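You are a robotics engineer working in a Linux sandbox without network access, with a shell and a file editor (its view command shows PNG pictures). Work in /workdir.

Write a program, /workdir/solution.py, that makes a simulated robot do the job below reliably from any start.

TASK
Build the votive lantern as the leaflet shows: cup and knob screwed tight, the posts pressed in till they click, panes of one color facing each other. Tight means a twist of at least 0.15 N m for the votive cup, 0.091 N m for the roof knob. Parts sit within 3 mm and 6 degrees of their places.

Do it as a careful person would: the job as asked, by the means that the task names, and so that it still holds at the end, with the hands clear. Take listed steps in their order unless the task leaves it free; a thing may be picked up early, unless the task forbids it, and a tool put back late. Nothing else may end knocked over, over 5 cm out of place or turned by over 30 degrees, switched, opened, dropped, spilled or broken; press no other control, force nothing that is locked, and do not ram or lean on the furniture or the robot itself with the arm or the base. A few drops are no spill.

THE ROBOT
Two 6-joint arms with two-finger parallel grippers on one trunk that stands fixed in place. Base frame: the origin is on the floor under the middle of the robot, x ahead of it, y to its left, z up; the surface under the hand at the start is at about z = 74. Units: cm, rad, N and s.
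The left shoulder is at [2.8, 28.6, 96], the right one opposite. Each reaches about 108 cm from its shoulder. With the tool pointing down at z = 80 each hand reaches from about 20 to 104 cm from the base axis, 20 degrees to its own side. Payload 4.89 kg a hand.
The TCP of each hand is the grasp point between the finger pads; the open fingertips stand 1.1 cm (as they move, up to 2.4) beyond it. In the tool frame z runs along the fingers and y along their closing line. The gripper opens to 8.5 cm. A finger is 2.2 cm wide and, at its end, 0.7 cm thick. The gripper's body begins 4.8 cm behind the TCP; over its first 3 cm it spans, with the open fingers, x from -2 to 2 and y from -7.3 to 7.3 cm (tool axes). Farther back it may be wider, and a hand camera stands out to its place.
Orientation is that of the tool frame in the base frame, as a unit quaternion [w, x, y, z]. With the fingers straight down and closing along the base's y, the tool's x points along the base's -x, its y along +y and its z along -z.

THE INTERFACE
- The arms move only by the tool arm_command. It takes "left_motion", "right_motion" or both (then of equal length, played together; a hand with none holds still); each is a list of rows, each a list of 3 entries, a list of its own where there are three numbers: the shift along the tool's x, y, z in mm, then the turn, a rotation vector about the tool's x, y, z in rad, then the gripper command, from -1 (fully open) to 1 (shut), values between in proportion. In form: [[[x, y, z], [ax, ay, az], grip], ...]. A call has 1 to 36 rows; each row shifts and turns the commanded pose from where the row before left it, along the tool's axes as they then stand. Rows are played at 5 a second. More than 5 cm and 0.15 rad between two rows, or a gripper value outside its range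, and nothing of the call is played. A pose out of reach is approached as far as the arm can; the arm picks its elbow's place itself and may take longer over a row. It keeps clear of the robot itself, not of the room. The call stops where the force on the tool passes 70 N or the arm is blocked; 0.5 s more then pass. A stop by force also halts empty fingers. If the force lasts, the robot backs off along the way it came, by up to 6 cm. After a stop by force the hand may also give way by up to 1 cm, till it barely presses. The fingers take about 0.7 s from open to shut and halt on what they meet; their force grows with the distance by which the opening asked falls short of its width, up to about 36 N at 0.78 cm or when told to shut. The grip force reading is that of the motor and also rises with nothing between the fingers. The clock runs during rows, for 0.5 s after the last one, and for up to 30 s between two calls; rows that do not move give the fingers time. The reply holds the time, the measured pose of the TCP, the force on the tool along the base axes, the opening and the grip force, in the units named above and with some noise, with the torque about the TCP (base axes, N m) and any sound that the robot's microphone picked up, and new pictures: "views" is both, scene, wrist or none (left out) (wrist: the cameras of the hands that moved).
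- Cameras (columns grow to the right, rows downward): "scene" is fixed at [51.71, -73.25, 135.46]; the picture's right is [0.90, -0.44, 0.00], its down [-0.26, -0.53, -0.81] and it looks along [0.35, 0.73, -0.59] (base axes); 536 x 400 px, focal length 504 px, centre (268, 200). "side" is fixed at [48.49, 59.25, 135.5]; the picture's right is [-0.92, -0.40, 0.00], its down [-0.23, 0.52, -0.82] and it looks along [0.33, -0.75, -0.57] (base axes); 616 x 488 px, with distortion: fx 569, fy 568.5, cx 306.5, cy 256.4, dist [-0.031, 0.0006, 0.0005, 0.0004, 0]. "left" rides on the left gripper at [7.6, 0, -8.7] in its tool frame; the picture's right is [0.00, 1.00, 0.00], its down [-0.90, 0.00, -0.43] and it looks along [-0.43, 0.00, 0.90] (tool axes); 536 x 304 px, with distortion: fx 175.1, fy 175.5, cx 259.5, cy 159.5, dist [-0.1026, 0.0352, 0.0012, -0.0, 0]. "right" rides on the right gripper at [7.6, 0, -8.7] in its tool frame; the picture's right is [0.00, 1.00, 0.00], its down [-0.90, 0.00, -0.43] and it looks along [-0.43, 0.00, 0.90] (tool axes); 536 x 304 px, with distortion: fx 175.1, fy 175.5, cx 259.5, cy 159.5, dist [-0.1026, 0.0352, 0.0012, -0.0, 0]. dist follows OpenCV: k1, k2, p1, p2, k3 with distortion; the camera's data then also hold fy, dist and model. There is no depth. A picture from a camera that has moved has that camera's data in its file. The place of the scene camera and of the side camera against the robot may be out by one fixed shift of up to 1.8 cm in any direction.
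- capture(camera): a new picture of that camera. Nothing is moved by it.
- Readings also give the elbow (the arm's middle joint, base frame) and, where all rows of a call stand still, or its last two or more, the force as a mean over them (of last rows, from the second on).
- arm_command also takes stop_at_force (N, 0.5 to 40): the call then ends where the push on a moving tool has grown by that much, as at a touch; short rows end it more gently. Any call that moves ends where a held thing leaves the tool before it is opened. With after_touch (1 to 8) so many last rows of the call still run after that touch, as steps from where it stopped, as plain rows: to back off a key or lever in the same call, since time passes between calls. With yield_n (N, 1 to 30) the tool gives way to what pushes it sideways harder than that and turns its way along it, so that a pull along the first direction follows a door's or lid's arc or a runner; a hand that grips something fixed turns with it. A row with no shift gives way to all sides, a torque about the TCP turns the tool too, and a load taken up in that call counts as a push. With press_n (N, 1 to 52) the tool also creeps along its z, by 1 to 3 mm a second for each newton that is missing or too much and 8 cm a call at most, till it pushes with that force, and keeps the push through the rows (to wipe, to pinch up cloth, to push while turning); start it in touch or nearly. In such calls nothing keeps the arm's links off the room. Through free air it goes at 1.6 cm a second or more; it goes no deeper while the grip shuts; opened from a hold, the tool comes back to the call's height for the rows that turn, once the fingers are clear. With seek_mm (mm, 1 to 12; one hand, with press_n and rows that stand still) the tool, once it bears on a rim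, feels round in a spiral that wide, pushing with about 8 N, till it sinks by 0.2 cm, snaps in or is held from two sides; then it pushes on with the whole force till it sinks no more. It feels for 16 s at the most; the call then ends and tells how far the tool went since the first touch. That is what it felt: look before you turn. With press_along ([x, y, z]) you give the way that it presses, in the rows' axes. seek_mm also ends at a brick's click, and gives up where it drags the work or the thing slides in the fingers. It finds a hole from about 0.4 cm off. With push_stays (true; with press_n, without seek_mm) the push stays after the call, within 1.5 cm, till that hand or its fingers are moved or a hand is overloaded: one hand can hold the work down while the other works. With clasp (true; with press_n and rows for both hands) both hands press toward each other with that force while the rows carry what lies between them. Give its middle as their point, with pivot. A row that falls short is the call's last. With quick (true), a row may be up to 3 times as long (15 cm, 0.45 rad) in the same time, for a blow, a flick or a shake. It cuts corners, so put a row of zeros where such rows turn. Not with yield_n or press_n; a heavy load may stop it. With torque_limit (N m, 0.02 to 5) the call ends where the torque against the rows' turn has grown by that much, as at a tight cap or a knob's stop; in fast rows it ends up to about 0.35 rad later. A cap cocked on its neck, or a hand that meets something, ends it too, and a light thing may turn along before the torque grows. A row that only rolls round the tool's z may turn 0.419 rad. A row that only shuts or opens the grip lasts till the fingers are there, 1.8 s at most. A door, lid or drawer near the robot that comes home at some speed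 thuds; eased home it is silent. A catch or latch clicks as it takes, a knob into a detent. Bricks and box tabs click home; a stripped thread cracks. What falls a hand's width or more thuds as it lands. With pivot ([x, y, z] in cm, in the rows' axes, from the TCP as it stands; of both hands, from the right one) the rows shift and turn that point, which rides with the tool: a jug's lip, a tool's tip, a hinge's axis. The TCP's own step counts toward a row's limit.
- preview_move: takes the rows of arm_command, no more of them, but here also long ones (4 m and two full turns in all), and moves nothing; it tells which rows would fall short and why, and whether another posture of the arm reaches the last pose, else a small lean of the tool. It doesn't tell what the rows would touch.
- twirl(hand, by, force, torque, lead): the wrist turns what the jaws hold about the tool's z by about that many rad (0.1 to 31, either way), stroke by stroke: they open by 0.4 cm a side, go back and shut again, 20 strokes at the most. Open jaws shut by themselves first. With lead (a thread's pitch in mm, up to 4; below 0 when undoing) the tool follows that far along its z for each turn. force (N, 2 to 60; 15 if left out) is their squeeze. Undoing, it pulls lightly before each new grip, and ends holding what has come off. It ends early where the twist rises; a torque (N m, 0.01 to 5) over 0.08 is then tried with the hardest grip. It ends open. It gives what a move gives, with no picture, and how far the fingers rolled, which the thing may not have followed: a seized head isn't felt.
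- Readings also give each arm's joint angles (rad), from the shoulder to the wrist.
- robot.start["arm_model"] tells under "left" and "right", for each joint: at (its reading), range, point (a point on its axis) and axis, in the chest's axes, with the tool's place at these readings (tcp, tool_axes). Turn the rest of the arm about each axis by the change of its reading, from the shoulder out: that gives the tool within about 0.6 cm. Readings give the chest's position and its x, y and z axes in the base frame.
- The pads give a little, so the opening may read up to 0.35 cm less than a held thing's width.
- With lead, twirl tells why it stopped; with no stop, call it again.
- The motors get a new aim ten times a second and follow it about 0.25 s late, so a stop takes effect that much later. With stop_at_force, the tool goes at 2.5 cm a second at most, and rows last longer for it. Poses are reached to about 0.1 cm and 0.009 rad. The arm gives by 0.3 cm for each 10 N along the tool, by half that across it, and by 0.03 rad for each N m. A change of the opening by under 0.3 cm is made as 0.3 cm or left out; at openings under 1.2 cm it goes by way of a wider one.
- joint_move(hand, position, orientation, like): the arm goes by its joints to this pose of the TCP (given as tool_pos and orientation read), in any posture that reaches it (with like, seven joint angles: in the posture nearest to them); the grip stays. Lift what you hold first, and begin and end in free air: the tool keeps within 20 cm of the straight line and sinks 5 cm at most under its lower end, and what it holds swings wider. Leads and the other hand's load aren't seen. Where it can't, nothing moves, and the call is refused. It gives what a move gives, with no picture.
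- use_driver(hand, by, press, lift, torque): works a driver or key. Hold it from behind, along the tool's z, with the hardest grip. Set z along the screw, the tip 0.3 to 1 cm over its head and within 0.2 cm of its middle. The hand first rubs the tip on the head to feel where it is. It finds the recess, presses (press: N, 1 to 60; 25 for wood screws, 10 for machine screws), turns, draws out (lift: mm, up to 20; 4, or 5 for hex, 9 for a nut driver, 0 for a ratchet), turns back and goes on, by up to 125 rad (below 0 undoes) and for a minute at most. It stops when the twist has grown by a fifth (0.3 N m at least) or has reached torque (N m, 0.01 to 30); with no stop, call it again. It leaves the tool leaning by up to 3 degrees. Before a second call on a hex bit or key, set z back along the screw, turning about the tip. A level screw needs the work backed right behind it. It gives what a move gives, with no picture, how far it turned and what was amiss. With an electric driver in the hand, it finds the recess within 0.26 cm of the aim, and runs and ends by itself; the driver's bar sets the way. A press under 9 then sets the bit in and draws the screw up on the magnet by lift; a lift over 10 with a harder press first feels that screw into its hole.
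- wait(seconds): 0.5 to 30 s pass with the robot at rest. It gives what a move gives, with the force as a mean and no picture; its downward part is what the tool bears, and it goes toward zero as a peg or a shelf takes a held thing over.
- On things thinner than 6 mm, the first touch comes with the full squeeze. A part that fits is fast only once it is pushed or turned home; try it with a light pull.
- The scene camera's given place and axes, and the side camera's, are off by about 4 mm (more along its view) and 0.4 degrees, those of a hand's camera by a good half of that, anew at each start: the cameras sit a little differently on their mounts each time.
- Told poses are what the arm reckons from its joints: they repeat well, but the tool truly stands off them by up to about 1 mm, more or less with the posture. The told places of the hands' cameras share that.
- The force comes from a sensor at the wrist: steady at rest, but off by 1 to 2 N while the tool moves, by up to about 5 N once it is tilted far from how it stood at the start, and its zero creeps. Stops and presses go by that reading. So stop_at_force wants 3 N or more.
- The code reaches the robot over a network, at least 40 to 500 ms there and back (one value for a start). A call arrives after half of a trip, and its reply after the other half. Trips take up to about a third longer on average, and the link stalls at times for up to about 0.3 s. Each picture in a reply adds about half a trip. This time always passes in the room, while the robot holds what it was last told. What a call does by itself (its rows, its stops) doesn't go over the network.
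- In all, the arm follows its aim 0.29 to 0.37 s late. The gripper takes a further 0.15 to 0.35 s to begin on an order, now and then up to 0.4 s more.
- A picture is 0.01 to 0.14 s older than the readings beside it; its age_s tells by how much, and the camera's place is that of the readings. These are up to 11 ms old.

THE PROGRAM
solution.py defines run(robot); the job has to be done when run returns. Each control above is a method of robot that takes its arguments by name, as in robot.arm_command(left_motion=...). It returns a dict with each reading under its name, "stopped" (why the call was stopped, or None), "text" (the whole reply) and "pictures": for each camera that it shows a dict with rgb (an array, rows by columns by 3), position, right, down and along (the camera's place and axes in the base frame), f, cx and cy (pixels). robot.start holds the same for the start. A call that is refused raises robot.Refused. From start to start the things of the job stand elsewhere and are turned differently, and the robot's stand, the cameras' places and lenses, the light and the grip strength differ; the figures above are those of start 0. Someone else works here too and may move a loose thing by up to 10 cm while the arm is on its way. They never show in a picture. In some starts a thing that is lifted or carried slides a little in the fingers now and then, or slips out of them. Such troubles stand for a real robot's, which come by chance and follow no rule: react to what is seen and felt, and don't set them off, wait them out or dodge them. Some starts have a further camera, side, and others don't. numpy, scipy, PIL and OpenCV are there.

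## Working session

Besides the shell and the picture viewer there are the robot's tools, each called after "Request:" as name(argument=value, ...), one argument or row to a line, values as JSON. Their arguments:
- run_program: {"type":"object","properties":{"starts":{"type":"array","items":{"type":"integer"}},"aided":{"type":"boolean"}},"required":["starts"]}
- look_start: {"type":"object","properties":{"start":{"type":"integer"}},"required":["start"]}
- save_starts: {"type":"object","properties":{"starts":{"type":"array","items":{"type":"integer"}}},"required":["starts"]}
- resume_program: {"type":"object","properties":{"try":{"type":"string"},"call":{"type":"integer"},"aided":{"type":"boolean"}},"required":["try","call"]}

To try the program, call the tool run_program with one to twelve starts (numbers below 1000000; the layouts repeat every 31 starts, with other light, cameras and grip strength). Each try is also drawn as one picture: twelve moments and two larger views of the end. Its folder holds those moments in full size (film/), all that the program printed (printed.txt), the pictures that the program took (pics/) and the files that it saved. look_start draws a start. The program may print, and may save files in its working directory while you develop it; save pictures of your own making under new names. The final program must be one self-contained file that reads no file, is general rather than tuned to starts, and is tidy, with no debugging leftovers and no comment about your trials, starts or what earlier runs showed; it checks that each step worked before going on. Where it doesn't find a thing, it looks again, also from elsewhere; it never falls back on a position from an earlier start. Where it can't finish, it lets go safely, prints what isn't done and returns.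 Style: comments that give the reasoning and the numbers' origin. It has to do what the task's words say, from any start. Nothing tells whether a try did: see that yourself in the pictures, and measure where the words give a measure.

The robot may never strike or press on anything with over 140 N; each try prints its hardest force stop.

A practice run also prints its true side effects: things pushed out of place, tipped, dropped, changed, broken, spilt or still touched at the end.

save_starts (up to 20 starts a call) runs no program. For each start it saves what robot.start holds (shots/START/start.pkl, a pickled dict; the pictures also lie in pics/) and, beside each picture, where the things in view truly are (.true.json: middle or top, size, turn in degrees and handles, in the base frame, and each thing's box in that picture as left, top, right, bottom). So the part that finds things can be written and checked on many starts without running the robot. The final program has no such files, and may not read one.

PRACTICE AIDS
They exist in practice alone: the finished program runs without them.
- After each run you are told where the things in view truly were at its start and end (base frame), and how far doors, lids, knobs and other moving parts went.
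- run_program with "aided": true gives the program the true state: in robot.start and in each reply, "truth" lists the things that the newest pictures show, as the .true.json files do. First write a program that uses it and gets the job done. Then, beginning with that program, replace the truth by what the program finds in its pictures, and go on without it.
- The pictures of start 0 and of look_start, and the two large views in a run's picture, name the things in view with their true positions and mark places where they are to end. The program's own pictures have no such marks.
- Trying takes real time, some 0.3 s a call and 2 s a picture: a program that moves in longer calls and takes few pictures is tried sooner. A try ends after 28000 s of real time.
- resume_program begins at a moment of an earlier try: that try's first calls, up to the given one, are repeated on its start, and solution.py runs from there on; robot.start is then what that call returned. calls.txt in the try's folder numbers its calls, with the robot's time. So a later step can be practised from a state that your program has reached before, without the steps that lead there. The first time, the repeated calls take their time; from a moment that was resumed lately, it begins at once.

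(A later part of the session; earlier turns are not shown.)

```bash
cd /workdir && cat dev/src/40_arm.py dev/src/50_plan.py dev/rec.py
```

```text
# -------------------------------------------------------------------- arms

# Link lengths, worked out from the joint axes of robot.start["arm_model"].
UPPER_ARM, FOREARM, WRIST_OFFSET, WRIST_LINK, TOOL_LENGTH = 42.5, 39.2, 13.4, 10.0, 24.2
LINK_RADIUS = 5.8   # covers the housings of the wrist and forearm
ROLL_LIMIT = 2.98   # the last joint ends at 3.05 rad either way
LEAST_SPARE = 0.5   # reach kept in hand, since a straight elbow moves poorly
WIDE_OPEN = 8.5


def shoulder(side):
    return np.array([6.0, 42.0 * side, 96.0])


def posture(side, tool):
    """For a tool pose: the reach to spare, the last joint's angle, points along the links."""
    fingers = tool[:3, 2]
    wrist = tool[:3, 3] - TOOL_LENGTH * fingers
    x, y, _ = wrist - shoulder(side)
    heading = math.atan2(y, x) + side * math.asin(min(WRIST_OFFSET / math.hypot(x, y), 1))
    across = np.array([-math.sin(heading), math.cos(heading), 0])
    axis = unit(np.cross(fingers, across))
    roll = math.atan2(axis @ tool[:3, 1], -axis @ tool[:3, 0])
    knuckle = wrist - WRIST_LINK * axis
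    end = knuckle + side * WRIST_OFFSET * across
    span = np.linalg.norm(end - shoulder(side))
    back = (shoulder(side) - end) / span
    bend = math.acos(np.clip((FOREARM ** 2 + span ** 2 - UPPER_ARM ** 2) / (2 * FOREARM * span), -1, 1))
    forearm = back * math.cos(bend) + np.cross(across, back) * math.sin(bend)
    links = [wrist + 5 * fingers, wrist, wrist - 3 * fingers, (wrist + knuckle) / 2, knuckle,
             (knuckle + end) / 2] + [end + k * forearm for k in (0, 7, 14, 21, 28)]
    return UPPER_ARM + FOREARM - span, roll, np.array(links)


def within_reach(side, tool):
    """The pose, drawn in toward the shoulder if it lies beyond the arm's reach."""
    for _ in range(3):
        lack = LEAST_SPARE - posture(side, tool)[0]
        if lack > 0:
            tool = shifted(tool, lack * unit((shoulder(side) - tool[:3, 3]) * [1, 1, 0]))
    return tool


def heading_to(side, point):
    """The bearing of a point from a shoulder."""
    x, y, _ = point - shoulder(side)
    return math.atan2(y, x)


def line(start, end, step=3.0, extra_turns=0):
    """Poses from start (left out) to end, spinning about the vertical on the way.

    They are at most step cm and 0.13 rad apart; a row may take 5 cm and 0.15 rad.
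    """
    spin = yaw_of(end @ inverse(start))
    rest = rotvec(inverse(pose(yaw=spin) @ start) @ end)
    spin += 2 * math.pi * extra_turns
    count = max(1, math.ceil(apart(start, end) / step),
                math.ceil((abs(spin) + np.linalg.norm(rest)) / 0.13))
    return [pose(start[:3, 3] + share * (end - start)[:3, 3],
                 turn(UP * spin * share) @ start[:3, :3] @ turn(rest * share))
            for share in np.arange(1, count + 1) / count]


class Arm:
    """One arm. Rows add up on the commanded pose, so that is tracked here as the aim."""

    def __init__(self, robot, name):
        self.robot, self.name, self.side = robot, name, SIDE[name]
        self.camera = Camera()
        self.reply = robot.start
        self.aim = self.tool
        self.asked = WIDE_OPEN          # the opening that the fingers are told
        self.held = self.in_hand = None  # a part, and its pose in the tool frame
        self.clicks = 0
        self.met_twist = False           # whether the last twirl ended at a rising twist

    def read(self, key):
        return self.reply[f"{self.name}_{key}"]

    @property
    def tool(self):
        w, x, y, z = self.read("orientation")
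        return pose(self.read("tool_pos"), Rotation.from_quat([x, y, z, w]).as_matrix())

    @property
    def opening(self):
        return round(max(self.read("opening"), 0.0), 1)

    def take_in(self, reply):
        self.reply = reply
        self.clicks += "snap" in reply["text"]
        if self.held:
            self.held.at = self.tool @ self.in_hand

    def play(self, poses, **options):
        """Goes through the poses; gives the reason if that was cut short, else None."""
        grip = 1 - 2 * self.asked / WIDE_OPEN
        for first in range(0, len(poses), 36):
            start, rows = self.aim, []
            for aim in poses[first:first + 36]:
                change = inverse(self.aim) @ aim
                rows.append([(10 * change[:3, 3]).tolist(), rotvec(change).tolist(), grip])
                self.aim = aim
            self.take_in(self.robot.arm_command(**{f"{self.name}_motion": rows}, **options))
            stopped = self.reply["stopped"]
            if self.held and ("left the tool" in (stopped or "")
                              or self.read("opening") < self.asked + 0.12):
                self.aim, self.held, part = self.tool, None, self.held
                raise Trouble(f"the {part.name} slipped out of the {self.name} hand")
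            if stopped and "row's line" in stopped:
                way = unit((self.aim - start)[:3, 3])
                self.aim = shifted(self.aim, way * (way @ (self.tool - self.aim)[:3, 3]))
                return stopped
            if stopped or "out of reach" in self.reply["text"]:
                self.aim = self.tool
                return stopped or "a pose was out of reach"
        return None

    def follow(self, poses):
        """A move through free air."""
        stopped = self.play(poses)
        if stopped:
            raise Trouble(f"the {self.name} hand was stopped: {stopped}")
        # The aim is only known from rounded readings; at rest in the air it is
        # drawn toward them, which keeps errors from adding up.
        error = inverse(self.aim) @ self.tool
        self.aim = self.aim @ nudge(0.3 * np.r_[error[:3, 3], rotvec(error)])

    def go(self, goal, step=3.0):
        self.follow(line(self.aim, goal, step))

    def rise(self, height):
        self.go(within_reach(self.side, shifted(self.aim, UP * height)), step=1.0)

    def feel(self, goal, force=4.0):
        """Creeps toward a pose; tells whether a touch ended that."""
        stopped = self.play(line(self.aim, goal, step=0.3), stop_at_force=force)
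        if stopped and "row's line" not in stopped:
            raise Trouble(f"the {self.name} hand was stopped: {stopped}")
        return bool(stopped)

    def fingers(self, opening):
        if opening != self.asked:
            self.asked = opening
            self.play([self.aim])

    def twirl(self, angle):
        """Screws by up to an angle, or undoes; gives how many turns. Both threads have a 1 mm pitch."""
        # The threads run freely under 0.04 N m.
        limit = {"torque": 0.07} if angle > 0 else {}
        self.take_in(self.robot.twirl(hand=self.name, by=angle, force=20,
                                      lead=math.copysign(1.0, angle), **limit))
        self.aim, self.asked = self.tool, self.opening
        self.met_twist = "twist" in (self.reply["stopped"] or "")
        return abs(self.reply["fingers rolled"]) / (2 * math.pi)

    def wrench(self):
        """The force and the torque on the tool at rest, as two rows."""
        self.play([self.aim] * 3)
        return np.array([self.read("contact_force"), self.read("ft_torque")])

    def look(self, things):
        """A picture of this hand's camera, taken once the arm has come to rest."""
        self.play([self.aim] * 2, views="wrist")
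        hand = Thing("hand", hand_shape(self.opening), self.tool)
        return View(self.reply["pictures"][self.name], self.camera, hand, things)


# ---------------------------------------------------------------- planning

class Space:
    """The room for one arm's moves: things as points, the table, and the other arm."""

    def __init__(self, side, things, other_tool):
        self.side = side
        self.points = np.vstack([carry(thing.at, thing.shape.skin) for thing in things]
                                + [np.zeros((1, 3))])
        self.other = np.vstack([posture(-side, other_tool)[2],
                                carry(other_tool, [[0, 0, -4], [5, 0, -10], [0, 0, -12]])])

    def gap(self, shape, at):
        """The least distance from a shape to the things."""
        near = self.points[np.abs(self.points - carry(at, shape.middle)).max(1) < shape.radius + 3]
        return shape.distance(carry(inverse(at), near)).min(initial=3.0)

    def clearance(self, tool, opening, loads=(), floor=0.0):
        """The least distance from hand, links and loads, each (shape, pose in hand), to anything.

        Fingertips work close over the table, so floor cm are added to the distance from it.
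        """
        links = posture(self.side, tool)[2]
        bodies = [(hand_shape(opening), tool)] + [(shape, tool @ at) for shape, at in loads]
        gaps = [self.gap(shape, at) for shape, at in bodies]
        gaps += [carry(at, shape.corners)[:, 2].min() - TABLE + floor for shape, at in bodies]
        high = self.points[self.points[:, 2] > links[:, 2].min() - LINK_RADIUS - 3]
        gaps.append(cdist(links, high).min(initial=99) - LINK_RADIUS)
        gaps.append(links[:, 2].min() - TABLE - LINK_RADIUS)
        gaps.append(cdist(np.vstack([links, carry(tool, [[0, 0, -6]])]), self.other).min()
                    - 2 * LINK_RADIUS - 5)
        return min(gaps)

    def route(self, start, goal, opening, loads=()):
        """Poses that lead from start to goal well clear of everything, as low as will do."""
        ends = [(end, self.clearance(end, opening, loads)) for end in (start, goal)]
        level = max(start[2, 3], goal[2, 3])
        near_robot = pose([58, 18 * self.side, 0], tool_axes(0))
        for margin, detour, rise in itertools.product(
                (1.5, 0.6, 0.2), ([], [near_robot]), (None, 0, 2, 4, 7, 10, 14, 19)):
            if rise is None:
                stops = [start, goal]
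            else:
                stops = [start] + [shifted(at, UP * (level + rise - at[2, 3]))
                                   for at in [start] + detour + [goal]] + [goal]
            poses = self.join(stops)
            # The margin is kept, except near an end that has less.
            if poses and all(
                    self.clearance(at, opening, loads)
                    > min([margin] + [gap - 0.15 + 0.1 * margin * apart(at, end) for end, gap in ends])
                    for at in poses):
                return poses
        raise Trouble("no clear way to the next pose")

    def join(self, stops):
        """Poses through the stops, spinning the way round that the last joint allows."""
        poses = []
        for start, end in zip(stops, stops[1:]):
            for extra_turns in (0, 1, -1):
                leg = [within_reach(self.side, at) for at in line(start, end, 2.5, extra_turns)]
                rolls = [posture(self.side, at)[1] for at in [start] + leg]
                if np.abs(np.diff(rolls)).max() < 1 and np.abs(rolls[1:]).max() < ROLL_LIMIT + 0.04:
                    break
            else:
                return None
            poses += leg
        return [at for start, end in zip([stops[0]] + poses, poses) for at in line(start, end, 3.5)]


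def strain(side, tools):
    """A cost that grows as poses near the arm's limits; infinite beyond them."""
    cost = 0
    for tool in tools:
        spare, roll, _ = posture(side, tool)
        lean = math.pi - lean_of(tool)
        if spare < LEAST_SPARE or abs(roll) > ROLL_LIMIT or lean > 1.0:
            return math.inf
        cost = max(cost, 4 * lean ** 2 + 0.03 * roll ** 2 + 0.3 * max(2.5 - spare, 0))
    return cost


def pinch(point, closing, lean, width):
    """The tool pose that pinches a vertical line, its fingertips reaching down to a point.

    The fingers close along the given direction and lean about it. With a lean, the line
    is kept near the tips' lower corner, so that the pads cover as much of it as they can.
    """
    ahead = unit(np.cross(closing, UP))
    axes = np.array([-ahead, closing, np.cross(closing, ahead)]).T @ turn([0, -lean, 0])
    aside = 0.9 * math.sin(lean)
    height = (1.1 - abs(aside)) * abs(math.sin(lean))
    return pose(point + UP * height - axes @ [aside, 0, fingertip(width)], axes)




# ======================= development recorder (not part of the solution) =======================
import pickle as _pk, time as _tm, traceback as _tb, builtins as _bi
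_EV=[]; _TR={}; _LOGF=open('trace.txt','w'); _N=[0]; _T=[0]
def _log(*a): _LOGF.write(f'[{_N[0]:3d} {_T[0]:5.0f}] '+' '.join(str(x) for x in a)+'\n'); _LOGF.flush()
def print(*a): _log('PRINT',*a); (_bi.print(f'[{_N[0]}]',*a) if str(a[0]).startswith(('Stopped','The lantern','CRASH','PLAN','A hand')) else None)
np.set_printoptions(precision=2,suppress=True,linewidth=200)
_NAME={'base':'lantern base','candle':'votive candle','orange pane':'orange glass pane','green pane':'green glass pane','frame':'lantern top frame','roof':'lantern roof','cup':'votive cup','post':'lantern post','knob':'roof knob','post holder':'lantern post holder','pane rack':'glass pane holder','leaflet':'lantern leaflet'}
_LAST=[[]]
class _Rob:
    def __init__(s,r): s._r=r; s.start=r.start; s.Refused=r.Refused
    def __getattr__(s,k):
        f=getattr(s._r,k)
        def g(**kw):
            r=f(**kw); _N[0]+=1; _T[0]=r.get('t',_T[0])
            if r.get('pictures'): _LAST[0]=r.get('truth',[])
            h=kw.get('hand') or ('left' if 'left_motion' in kw else 'right')
            ex=[l for l in r['text'].split('\n') if l and not l.startswith(('t:','left_','right_','chest','left joints','right joints','picture'))]
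            if r['stopped'] and "row's line" in r['stopped']: ex=['touch']+[l for l in ex if "row's line" not in l]
            if k!='capture' and (ex and not r.get('pictures') or r['stopped'] or k!='arm_command' or np.abs(r[h+'_contact_force']).max()>4): _log('   ',k[:5],h[0],r[h+'_tool_pos'],'F',r[h+'_contact_force'],'T',r[h+'_ft_torque'],'op',r[h+'_opening'],str(ex)[:330])
            return r
        return g
def _err(t):
    c=[x for x in _LAST[0] if x['name']==_NAME.get(t.name)]
    if not c: return 'no truth'
    m=t.middle(); x=min(c,key=lambda x:np.linalg.norm(np.array(x['centre'])-m)); w=WAYS.get(t.shape,1)
    return f"err {m-x['centre']} yaw {math.degrees(wrap(yaw_of(t.at)-math.radians(x['yaw']),2*math.pi/max(w,2))) if w else 0:.1f} tilt {math.degrees(lean_of(t.at)):.1f}/{x['tilt']}"
_fit=fit; _LF=[None]
def fit(*a,**k):
    r=_fit(*a,**k); _LF[0]=f'q {r[0]:.2f}/{r[1]}'; return r
def _wrap(cls,name,after=None,before=None):
    f=getattr(cls,name)
    def g(s,*a,**k):
        b=before(s,*a,**k) if before else None
        r=f(s,*a,**k)
        if after: after(s,r,b,*a,**k)
        return r
    setattr(cls,name,g)
def _looked(s,v,b,things):
    _EV.append(dict(n=_N[0],arm=s.name,picture=dict(s.reply['pictures'][s.name]),tool=s.tool,opening=s.opening,mount=s.camera.mount.copy(),truth=_LAST[0],held=s.held and s.held.name,things=[(t.name,t.at.copy()) for t in things]))
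    for x in _LAST[0]:
        k=x['name']; c=np.array(x['centre']); old=_TR.setdefault(k,[])
        if not any(np.linalg.norm(c-o)<0.6 for o in old):
            if len(old)>=(4 if k=='lantern post' else 2 if 'glass pane' in k and 'holder' not in k else 1) and not (s.held and _NAME[s.held.name]==k): _log('  TRUTH new place',k,x['centre'],x['yaw'],x['tilt'])
            old.append(c)
_wrap(Arm,'look',_looked)
_wrap(Workplace,'refit',lambda s,r,b,t,*a,**k:_log('  refit',t.name,_LF[0],'moved',(t.at-b)[:2,3],_err(t)),lambda s,t,*a,**k:t.at.copy())
_wrap(Workplace,'find',lambda s,r,b,t,*a,**k:_log('  find',t.name,r,t.middle(),_err(t) if len(s.known)>15 else ''))
def _mh(s,r,b,arm,*a,**k):
    if not arm.held: return
    d=inverse(b)@arm.in_hand; _log('  held',arm.held.name,_LF[0],'shift',arm.in_hand[:3,3]-b[:3,3],'rot',np.degrees(b[:3,:3]@rotvec(d)),_err(arm.held))
_wrap(Handler,'measure_held',_mh,lambda s,arm,*a,**k:arm.in_hand.copy())
_wrap(Workplace,'calibrate',lambda s,r,b,arm:_log('CAL',arm.name,_LF[0],arm.camera.mount[:3,3],np.degrees(rotvec(arm.camera.mount)),_err(s.base)))
def _cg(s,g,b,part,*a,**k):
    if g is None: return _log('GRASP none',part.name,f'cpu {_tm.process_time()-b:.1f}')
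    t=part.at@inverse(g.in_hand); sp,ro,_=posture(g.arm.side,t)
    _log('GRASP',part.name,g.arm.name,part.middle(),f'w {g.hold.width} z {g.hold.centre[2]} {"spare " if g.seat.carrier is None else ""}lean {math.pi-lean_of(t):.2f} spare {sp:.1f} roll {ro:.1f} cpu {_tm.process_time()-b:.1f}')
_wrap(Handler,'choose_grasp',_cg,lambda *a,**k:_tm.process_time())
_wrap(Workplace,'find_fallen',lambda s,r,b,t,*a,**k:_log('  fallen',t.name,r,t.middle(),'axis',t.at[:3,2],_err(t),f'cpu {_tm.process_time()-b:.1f}'),lambda *a,**k:_tm.process_time())
_wrap(Sweep,'tumbled',lambda s,r,b,sh,*a,**k:_log('  tumbled',[(round(float(q),2),carry(at,sh.middle),at[:3,2]) for q,at in r]))
def _sn(s,r,b,t,v):
    o=np.concatenate([outline(p,v,s.known,0.3)[2] for p in t.group()])
    if t is not s.base: _log('  seen',t.name,r,f'{np.mean(~np.isnan(o)) if len(o) else 0:.2f}/{len(o)}',_err(t))
_wrap(Workplace,'seen',_sn)
_DROPS={}; _MOVES={}; _BIND=[]; _LAY=[]; _RNG=[None]
def _plan(robot):
    if 'DROPS' not in globals(): return
    import zlib
    g=_RNG[0]=np.random.default_rng(zlib.crc32(str(robot.start['left_tool_pos']+robot.start['right_tool_pos']).encode())+DROPS.get('seed',0))
    for k,p in DROPS.items():
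        if k in('seed','early','any','only') or g.random()>p: continue
        if k.startswith('move '): _MOVES[k[5:]]=int(g.integers(*{'base':(0,14),'post holder':(0,4),'pane rack':(0,4)}.get(k[5:],(0,1))))
        elif k.startswith('lay '): _LAY.append(k[4:])
        elif k.startswith('bind '): _BIND.append(k[5:])
        else: _DROPS[k]=[g.uniform(1.5,8) if g.random()<DROPS.get('early',0.5) else g.uniform(8,40),int(g.integers(0,{'post':4,'orange pane':2,'green pane':2}.get(k,1)))]
    print('PLAN',{k:(round(v[0],2),v[1]) for k,v in _DROPS.items()},_MOVES,_BIND,_LAY)
_follow=Arm.follow; _PICKS=collections.Counter()
def _fl(s,poses):
    if s.held and s.held.name in _DROPS and _PICKS[s.held.name]>_DROPS[s.held.name][1]:
        d=_DROPS[s.held.name]; run=np.cumsum([apart(a,b) for a,b in zip([s.aim]+poses,poses)])
        if run[-1]>d[0]:
            del _DROPS[s.held.name]; part=s.held; k=int(np.searchsorted(run,d[0])); _follow(s,poses[:k]) if k>0 else None
            s.held=None; a=s.asked; s.asked=min(s.opening+0.9,8.5); s.play(poses[k:k+2]); s.play([s.aim]*2); s.fingers(a)
            print('INJECTED DROP',part.name,part.middle()); s.held=part; s.play([s.aim])
        d[0]-=run[-1]
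    _follow(s,poses)
Arm.follow=_fl
def _fake(t):
    if t is not None and t.name in _MOVES:
        _MOVES[t.name]-=1
        if _MOVES[t.name]<0:
            del _MOVES[t.name]; g=_RNG[0]; a=g.uniform(0,6.28); d=g.uniform(3,9)*np.array([math.cos(a),math.sin(a),0])
            t.move(shifted(t.at@pose(yaw=g.uniform(-.3,.3)),d)); print('INJECTED MOVE',t.name,d)
_wrap(Handler,'pick',None,lambda s,part,g:_PICKS.update([part.name]))
_wrap(Handler,'approach',None,lambda s,part,seat:_fake(part.carrier or part))
_wrap(Handler,'place',None,lambda s,g:_fake(g.seat.carrier))
def _lay(s,part,seat):
    if part.name in _LAY:
        _LAY.remove(part.name); keep=part.at; part.at=part.at@pose(axes=turn([1,0,0])); sp=s.spare_seat(part); part.at=keep
        g=_RNG[0]; m=carry(sp.local,part.shape.middle); sp.local=pose(m+[g.uniform(0,5),0,0],yaw=g.uniform(-3,3) if DROPS.get('any') else 0)@pose(-m)@sp.local
        s.failed=[]; print('INJECTED LAY',part.name); s.transfer(part,sp); s.find_again(part); print('LAID',part.name,_err(part))
_wrap(Handler,'install',None,_lay)
_tw=Arm.twirl
def _tw2(s,angle):
    n='cup' if s.opening>5 else 'knob'
    if n in _BIND and angle>0:
        _BIND.remove(n); r=_tw(s,7.0); s.met_twist=True; print('INJECTED BIND',n); return r
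    return _tw(s,angle)
Arm.twirl=_tw2
def _all(j): return [j.base,j.holder,j.rack,*j.posts,*j.panes,j.cup,j.candle,j.frame,j.roof,j.knob,j.leaflet]
_steps=Job.steps
def _st(j):
    L=_steps(j); first=0
    if 'STATE' in globals():
        import base64; d=_pk.loads(base64.b64decode(STATE)); T=_all(j); first=d['k']; _N[0]=d['n']
        for t,(at,c) in zip(T,d['things']): t.at=at; t.ride_on(None if c is None else T[c])
        j.known=[T[i] for i in d['known']]; j.busy=None if d['busy'] is None else j.arms[d['busy']]
        for a,v in zip(j.arms,d['arms']): a.aim,a.asked,a.clicks,a.camera.mount,a.camera.wood=v
    def w(k,f):
        def g():
            T=_all(j); _log('STEP',k,L[k][0])
            _pk.dump(dict(k=k,n=_N[0],things=[(t.at,T.index(t.carrier) if t.carrier else None) for t in T],known=[T.index(t) for t in j.known],busy=j.arms.index(j.busy) if j.busy else None,arms=[(a.aim,a.asked,a.clicks,a.camera.mount,a.camera.wood) for a in j.arms]),open(f'state{k}.pkl','wb')); f()
        return g
    return [(n,w(k,f)) for k,(n,f) in enumerate(L)][first:first+globals().get('DROPS',{}).get('only',99)]
Job.steps=_st
_run=run
def run(robot):
    try: _plan(robot); _run(_Rob(robot))
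    except Exception: print('CRASH',_tb.format_exc()[-700:])
    finally:
        _log('cpu',_tm.process_time())
        for e in _EV: e['picture']['rgb']=cv2.imencode('.png',e['picture']['rgb'])[1]
        _pk.dump(_EV,open('looks.pkl','wb'))
```

```bash
cd /workdir && cat dev/src/60_scene.py
```

```text
# ------------------------------------------------------------ the workplace

# In how many ways a thing looks the same when turned about its z; 0 for round ones.
WAYS = {BASE: 4, CUP: 0, CANDLE: 0, POST: 4, ORANGE_PANE: 2, GREEN_PANE: 2, FRAME: 4, ROOF: 4,
        KNOB: 0, POST_HOLDER: 2, PANE_RACK: 1}
STANDS = (BASE, POST_HOLDER, PANE_RACK)   # these are never lifted, so they stay upright
PANES = (ORANGE_PANE, GREEN_PANE)
WIDE_PARTS = (FRAME, ROOF)
# The tilts at which parts come to rest; the cup can lie on its stem and the edge of its bowl.
RESTS = {CUP: (0, 0.95, QUARTER, math.pi), CANDLE: (0, QUARTER), KNOB: (0, QUARTER, math.pi),
         POST: (0, QUARTER), ORANGE_PANE: (0, QUARTER), GREEN_PANE: (0, QUARTER), FRAME: (0,), ROOF: (0,)}
# How far a long part can slide down between the pads before it is lost.
SLACK = {POST: 4.5, ORANGE_PANE: 2.5, GREEN_PANE: 2.5}
# Places for pictures of the whole top, from over the tallest parts: x, y on the own side, lean.
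OVERVIEW = [(62, 30, 0), (82, 30, 0), (80, 6, 0.2), (60, 5, 0)]
SECOND_OVERVIEW = [(50, 20, 0), (72, 44, 0), (82, 18, 0.4), (70, -8, 0)]
OVERVIEW_HEIGHT = 101.0
LEAST_SCORE = 0.3   # in Sweep.tumbled, a part in plain sight scores over 0.6, stray colour under 0.2


def upright(shape):
    """The stances of a shape on its foot, 7.5 degrees apart."""
    ways = WAYS[shape]
    return [pose(UP * TABLE, yaw=k * math.pi / 24) for k in range(48 // ways if ways else 1)]


def tipped(shape, tilt, heading, middle):
    """The pose of a shape on the top with its middle over a point, tipped toward a heading."""
    axes = turn(UP * (heading + QUARTER)) @ turn([tilt, 0, 0])
    place = middle - axes @ shape.middle
    return pose([*place[:2], TABLE - (shape.corners @ axes[2]).min()], axes)


def flipped(shape, at):
    """A pose turned end for end, so that the shape's main solid stays where it is."""
    heights = shape.solids[0].corners[:, 2]
    return at @ pose(UP * (heights.min() + heights.max()), turn([math.pi, 0, 0]))


def patch_round(point, half):
    """A square patch, as far as it lies on the top."""
    middle = np.clip(point[:2], *WORK_AREA)
    return np.clip([middle - half, middle + half], *WORK_AREA)


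class Workplace:
    """The two arms and the things on the top: moving among them, and finding them."""

    def __init__(self, robot):
        self.robot = robot
        self.arms = [Arm(robot, name) for name in SIDE]
        self.base = Thing("base", BASE)
        self.holder, self.rack = Thing("post holder", POST_HOLDER), Thing("pane rack", PANE_RACK)
        self.posts = [Thing("post", POST, pose([x, 0, SLOT_FLOOR])) for x in POST_ROW]
        kinds = [("orange pane", ORANGE_PANE), ("green pane", GREEN_PANE)] * 2
        self.panes = [Thing(*kind, pose([0, y, SLOT_FLOOR])) for kind, y in zip(kinds, PANE_ROW)]
        for post, pane in zip(self.posts, self.panes):
            post.ride_on(self.holder)
            pane.ride_on(self.rack)
        self.cup, self.candle = Thing("cup", CUP), Thing("candle", CANDLE)
        self.frame, self.roof = Thing("frame", FRAME), Thing("roof", ROOF)
        self.knob, self.leaflet = Thing("knob", KNOB), Thing("leaflet", LEAFLET)
        self.known = []     # the things that have been found
        self.busy = None    # the arm that is not parked

    # ---- moving about

    def other(self, arm):
        return self.arms[1 - self.arms.index(arm)]

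    @staticmethod
    def parking(arm):
        return pose([42, 50 * arm.side, 104], tool_axes(0))

    def space(self, arm, ignored=None):
        """The room that an arm has once the other one is parked."""
        things = [thing for thing in self.known if thing not in (arm.held, ignored)]
        return Space(arm.side, things, self.parking(self.other(arm)))

    @staticmethod
    def loads(arm):
        """The held part as it sits in the hand, and as it would after a slide."""
        if not arm.held:
            return []
        shape = arm.held.shape
        return [(shape, arm.in_hand @ pose(-UP * slide)) for slide in {0, SLACK.get(shape, 0)}]

    def travel(self, arm, goal):
        """Takes a hand to a pose; the other hand first gets out of the way."""
        if self.busy not in (arm, None):
            self.park(self.busy)
        self.busy = arm
        arm.follow(self.space(arm).route(arm.aim, goal, arm.opening, self.loads(arm)))

    def park(self, arm):
        self.travel(arm, self.parking(arm))
        self.busy = None

    def view_from(self, arm, at, sought=()):
        self.travel(arm, within_reach(arm.side, at))
        return arm.look([thing for thing in self.known if thing not in sought])

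    def overview(self, places, sought=()):
        """Pictures of the whole top, by the hand that holds a part or else by both."""
        arms = [arm for arm in self.arms if arm.held] or sorted(
            self.arms, key=lambda arm: arm is not self.busy)
        views = []
        for arm in arms:
            if not arm.held:
                arm.fingers(WIDE_OPEN)
            for x, y, lean in places:
                at = pose([x, y * arm.side, OVERVIEW_HEIGHT], tool_axes(0, lean))
                views.append(self.view_from(arm, at, sought))
        return views

    def views_round(self, point, height, sought=(), arm=None):
        """Three pictures of a place from different sides, from that height or the lowest free one."""
        arm = arm or min(self.arms, key=lambda arm: np.linalg.norm(point - shoulder(arm.side))
                         - 8 * (arm is self.busy) - 99 * bool(arm.held))
        if not arm.held:
            arm.fingers(WIDE_OPEN)
        space, views = self.space(arm), []
        for yaw in heading_to(arm.side, point) + np.array([-1.5, 0, 1.5]):
            at = within_reach(arm.side, pose([*point[:2], height], tool_axes(yaw)))
            while space.clearance(at, arm.opening, self.loads(arm)) < 2 and at[2, 3] < 112:
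                at = within_reach(arm.side, shifted(at, UP * 2))
            views.append(self.view_from(arm, at, sought))
        return views

    # ---- finding things

    def survey(self):
        """Finds everything, and learns how each camera sits on its hand."""
        self.busy = self.arms[1]
        self.park(self.arms[1])
        loose = [self.base, self.rack, self.holder, self.roof, self.frame,
                 self.candle, self.cup, self.knob]
        views = []
        for places in (OVERVIEW, SECOND_OVERVIEW):
            views += self.overview(places)
            sweep = Sweep(views, WORK_AREA)
            missing = [thing.name for thing in loose
                       if thing not in self.known and not self.find(thing, sweep)]
            self.find_leaflet(views)
            if not missing:
                break
        else:
            raise Trouble("not found: " + ", ".join(missing))
        for arm in self.arms[::-1]:
            self.calibrate(arm)

    def overlaps(self, thing):
        """Whether a thing is believed to be inside another one."""
        inner = carry(thing.at, 0.7 * thing.shape.corners + 0.3 * thing.shape.middle)
        return any(other.shape.distance(carry(inverse(other.at), inner)).min() < -0.25
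                   for other in self.known if other not in thing.group())

    def find(self, thing, sweep):
        """Looks for an upright thing in a sweep; tells whether it was found, and then places it."""
        before, best, best_merit = thing.at, None, 0.12
        for score, at in sweep.guesses(thing, upright(thing.shape)):
            thing.move(at)
            if score > 0.15 and not self.overlaps(thing):
                share, tried = fit(thing, sweep.views, self.known,
                                   (1, 1, 0, 0, 0, 0.1 * bool(WAYS[thing.shape])))
                if share > 0.3 and tried >= 15 and score * share > best_merit:
                    best, best_merit = thing.at, score * share
        thing.move(before if best is None else best)
        if best is not None and thing not in self.known:
            self.known += thing.group()
        return best is not None

    def find_leaflet(self, views):
        """The leaflet is only in the way; its foot is sought facing the robot, behind the parts."""
        sweep = Sweep(views, WORK_AREA + [[26, 0], [4, 0]])
        stances = [pose(UP * TABLE, yaw=yaw) for yaw in np.arange(-2.7, -0.4, 0.087)]
        fits = []
        for _, at in sweep.guesses(Thing("foot", LEAFLET_FOOT), stances, most=6):
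            self.leaflet.move(at)
            share, _ = fit(self.leaflet, views, self.known, (5, 2, 0, 0, 0, 0.1), reaches=(4, 4, 2, 1))
            fits.append((share, self.leaflet.at))
        share, self.leaflet.at = max(fits, key=lambda pair: pair[0])
        if share > 0.3 and self.leaflet not in self.known:
            self.known.append(self.leaflet)

    def calibrate(self, arm):
        """An offset of the camera turns with the wrist and the base does not, which tells them apart."""
        for _ in range(3):
            views = self.views_round(self.base.middle(), TABLE + 17.5, arm=arm)
            # The task puts the mount's error at about 2 mm and 0.2 degrees.
            fit(self.base, views, self.known, (1, 1, 0, 0, 0, 0.1), reaches=(1, 0.5, 0.3, 0.2, 0.15),
                mount=(0.2, 0.2, 0.15, 0.004, 0.004, 0.004))
            if all(self.seen(self.base, view) for view in views):
                return
            arm.camera.mount = np.eye(4)
            self.find_again(self.base)
        raise Trouble(f"the {arm.name} camera could not be calibrated on the base")

    def seen(self, thing, view):
        """Whether a view shows a thing where it is believed; None if it can't tell."""
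        offsets = np.concatenate([outline(part, view, self.known, 0.3)[2] for part in thing.group()])
        return None if len(offsets) < 15 else bool(np.mean(~np.isnan(offsets)) > 0.4)

    def refit(self, thing, view, play=0.4):
        """Corrects a thing's place from one view; tells how much outline confirmed it."""
        before = thing.at
        turning = 0.1 * play * (WAYS[thing.shape] > 0 or lean_of(before) > 0.2)
        share, tried = fit_closely(thing, view, self.known, (play, play, 0, 0, 0, turning), 0.8)
        if share > 0.35 and tried >= 15:
            return share * tried
        thing.move(before)
        return 0

    def find_again(self, thing, likely=()):
        """Looks for a thing that is not where it was: round that place, then all over the top.

        One that stood on the top has been shifted and will still stand. A part that was
        dropped may lie in any way, but most often in one of the likely poses.
        """
        print(f"Looking for the {thing.name}.")
        sought, reach, before = thing.group(), thing.shape.radius, thing.middle()
        stood = not likely and lean_of(thing.at) < 0.02 and abs(thing.at[2, 3] - TABLE) < 0.1
        for places in (None, OVERVIEW, SECOND_OVERVIEW):
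            if places:
                sweep = Sweep(self.overview(places, sought), WORK_AREA)
            else:
                # A thing is moved by 10 cm at most, and mostly falls no farther off.
                sweep = Sweep(self.views_round(before, OVERVIEW_HEIGHT, sought),
                              patch_round(before, 13 + reach))
            if stood and self.find(thing, sweep):
                return
            for score, at in [] if thing.shape in STANDS else sweep.tumbled(thing.shape):
                if score > LEAST_SCORE:
                    point = carry(at, thing.shape.middle)
                    believed, thing.at = thing.at, at   # the hand is to keep clear of it there
                    views = self.views_round(point, point[2] + 6 + reach, sought)
                    thing.at = believed
                    if self.find_fallen(thing, Sweep(views, patch_round(point, 4 + reach)), likely):
                        return
            # A thin part that stands among others like it makes no mark in a sweep.
            if likely and not places and self.find_fallen(thing, sweep, likely):
                return
        raise Trouble(f"the {thing.name} was not found")

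    def could_lean(self, part):
        """Whether a part could stay as it is believed to be tilted, against another thing.

        The cup mirrors the ground, which hides a moderate tilt; and no post stands on its pin.
        """
        if part.shape is CUP and abs(part.at[2, 2]) > 0.75 or part.shape is POST and part.at[2, 2] < -0.7:
            return False
        skin = carry(part.at, part.shape.skin)
        return any(other.shape.distance(carry(inverse(other.at), skin)).min() < 0.5
                   for other in self.known if other not in (part, self.leaflet))

    def resting_poses(self, part, rough):
        """The ways in which a part can rest near a rough pose, on the top or on another thing."""
        shape, middle = part.shape, carry(rough, part.shape.middle)
        others = [thing for thing in self.known if thing is not part]
        depth = np.median(cast(others, middle + UP * 50, unit(ANY_WAY - UP * 50))[0])
        for tilt, height in itertools.product(RESTS[shape], {0, max(middle[2] + 50 - depth - TABLE, 0)}):
            if tilt % math.pi == 0:
                headings = [math.atan2(rough[1, 0], rough[0, 0]) - QUARTER]
            else:
                step = QUARTER if shape in SLACK else math.pi / 6
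                headings = math.atan2(rough[1, 2], rough[0, 2]) + np.arange(0, 6.2, step)
            for heading in headings:
                yield shifted(tipped(shape, tilt, heading, middle), UP * height)

    def find_fallen(self, part, sweep, likely):
        """Makes out how a part lies in a small sweep; tells whether it did, and then places it.

        The outline is fitted from many poses: the likely ones, such as the part's seats, which
        count for most; those in which it can rest; and tilted ones, by trial and error.
        """
        shape, before, results = part.shape, part.at, []
        seated, resting = (0.1, 0.1, 0, 0, 0, 0.01), (0.5, 0.5, 0, 0, 0, 0.15)
        tilted = (0.8, 0.8, 0.8, 0.3, 0.3, 0.3)

        def attempt(at, play, weight):
            part.at = at
            share, tried = fit(part, sweep.views, self.known, play)
            if play is seated:
                sound = apart(at, part.at) < 0.4
            else:   # hollows aren't modelled, so a very good fit may overlap another thing
                sound = (share > 0.8 or not self.overlaps(part)) and (play is resting or self.could_lean(part))
            # Found edges count for the pose, and missed ones half as much against it.
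            merit = weight * tried * (1.5 * share - 0.5)
            clear = np.concatenate([sharp_edges(part, view, self.known) for view in sweep.views] + [[0]])
            results.append((merit * clear.mean() ** 3, sound and share > 0.5 and merit > 10, part.at))
            results.sort(key=lambda result: -result[0])

        for at in likely:
            attempt(at, seated, 1.8)
        score, rough = sweep.tumbled(shape, most=1)[0]
        if score > LEAST_SCORE:
            for at in self.resting_poses(part, rough):
                attempt(at, resting, 1.3)
            random, centre = np.random.default_rng(0), pose(shape.middle)
            for k in range(120):
                at = rough if k < 8 else results[random.integers(3)][2]
                at = flipped(shape, at) if k % 2 else at
                motion = random.normal(size=6) * np.repeat([0.5, 1.3 / shape.radius], 3) * (k > 3)
                motion[4] += QUARTER * (shape in PANES and k % 4 > 1)   # a pane is nearly square
                attempt(at @ centre @ nudge(motion) @ inverse(centre), tilted, 1.0)
        best = next((at for merit, sound, at in results if sound and merit > 0.4 * results[0][0]), None)
        part.at = before if best is None else best
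        if best is None:
            return False
        # These look the same end for end: the upper end is taken to be the higher or nearer one.
        if shape in (*PANES, FRAME, CANDLE) and best[:3, 2] @ [-1, 0, 3] < 0:
            part.at = flipped(shape, best)
        part.ride_on(None)
        return True
```

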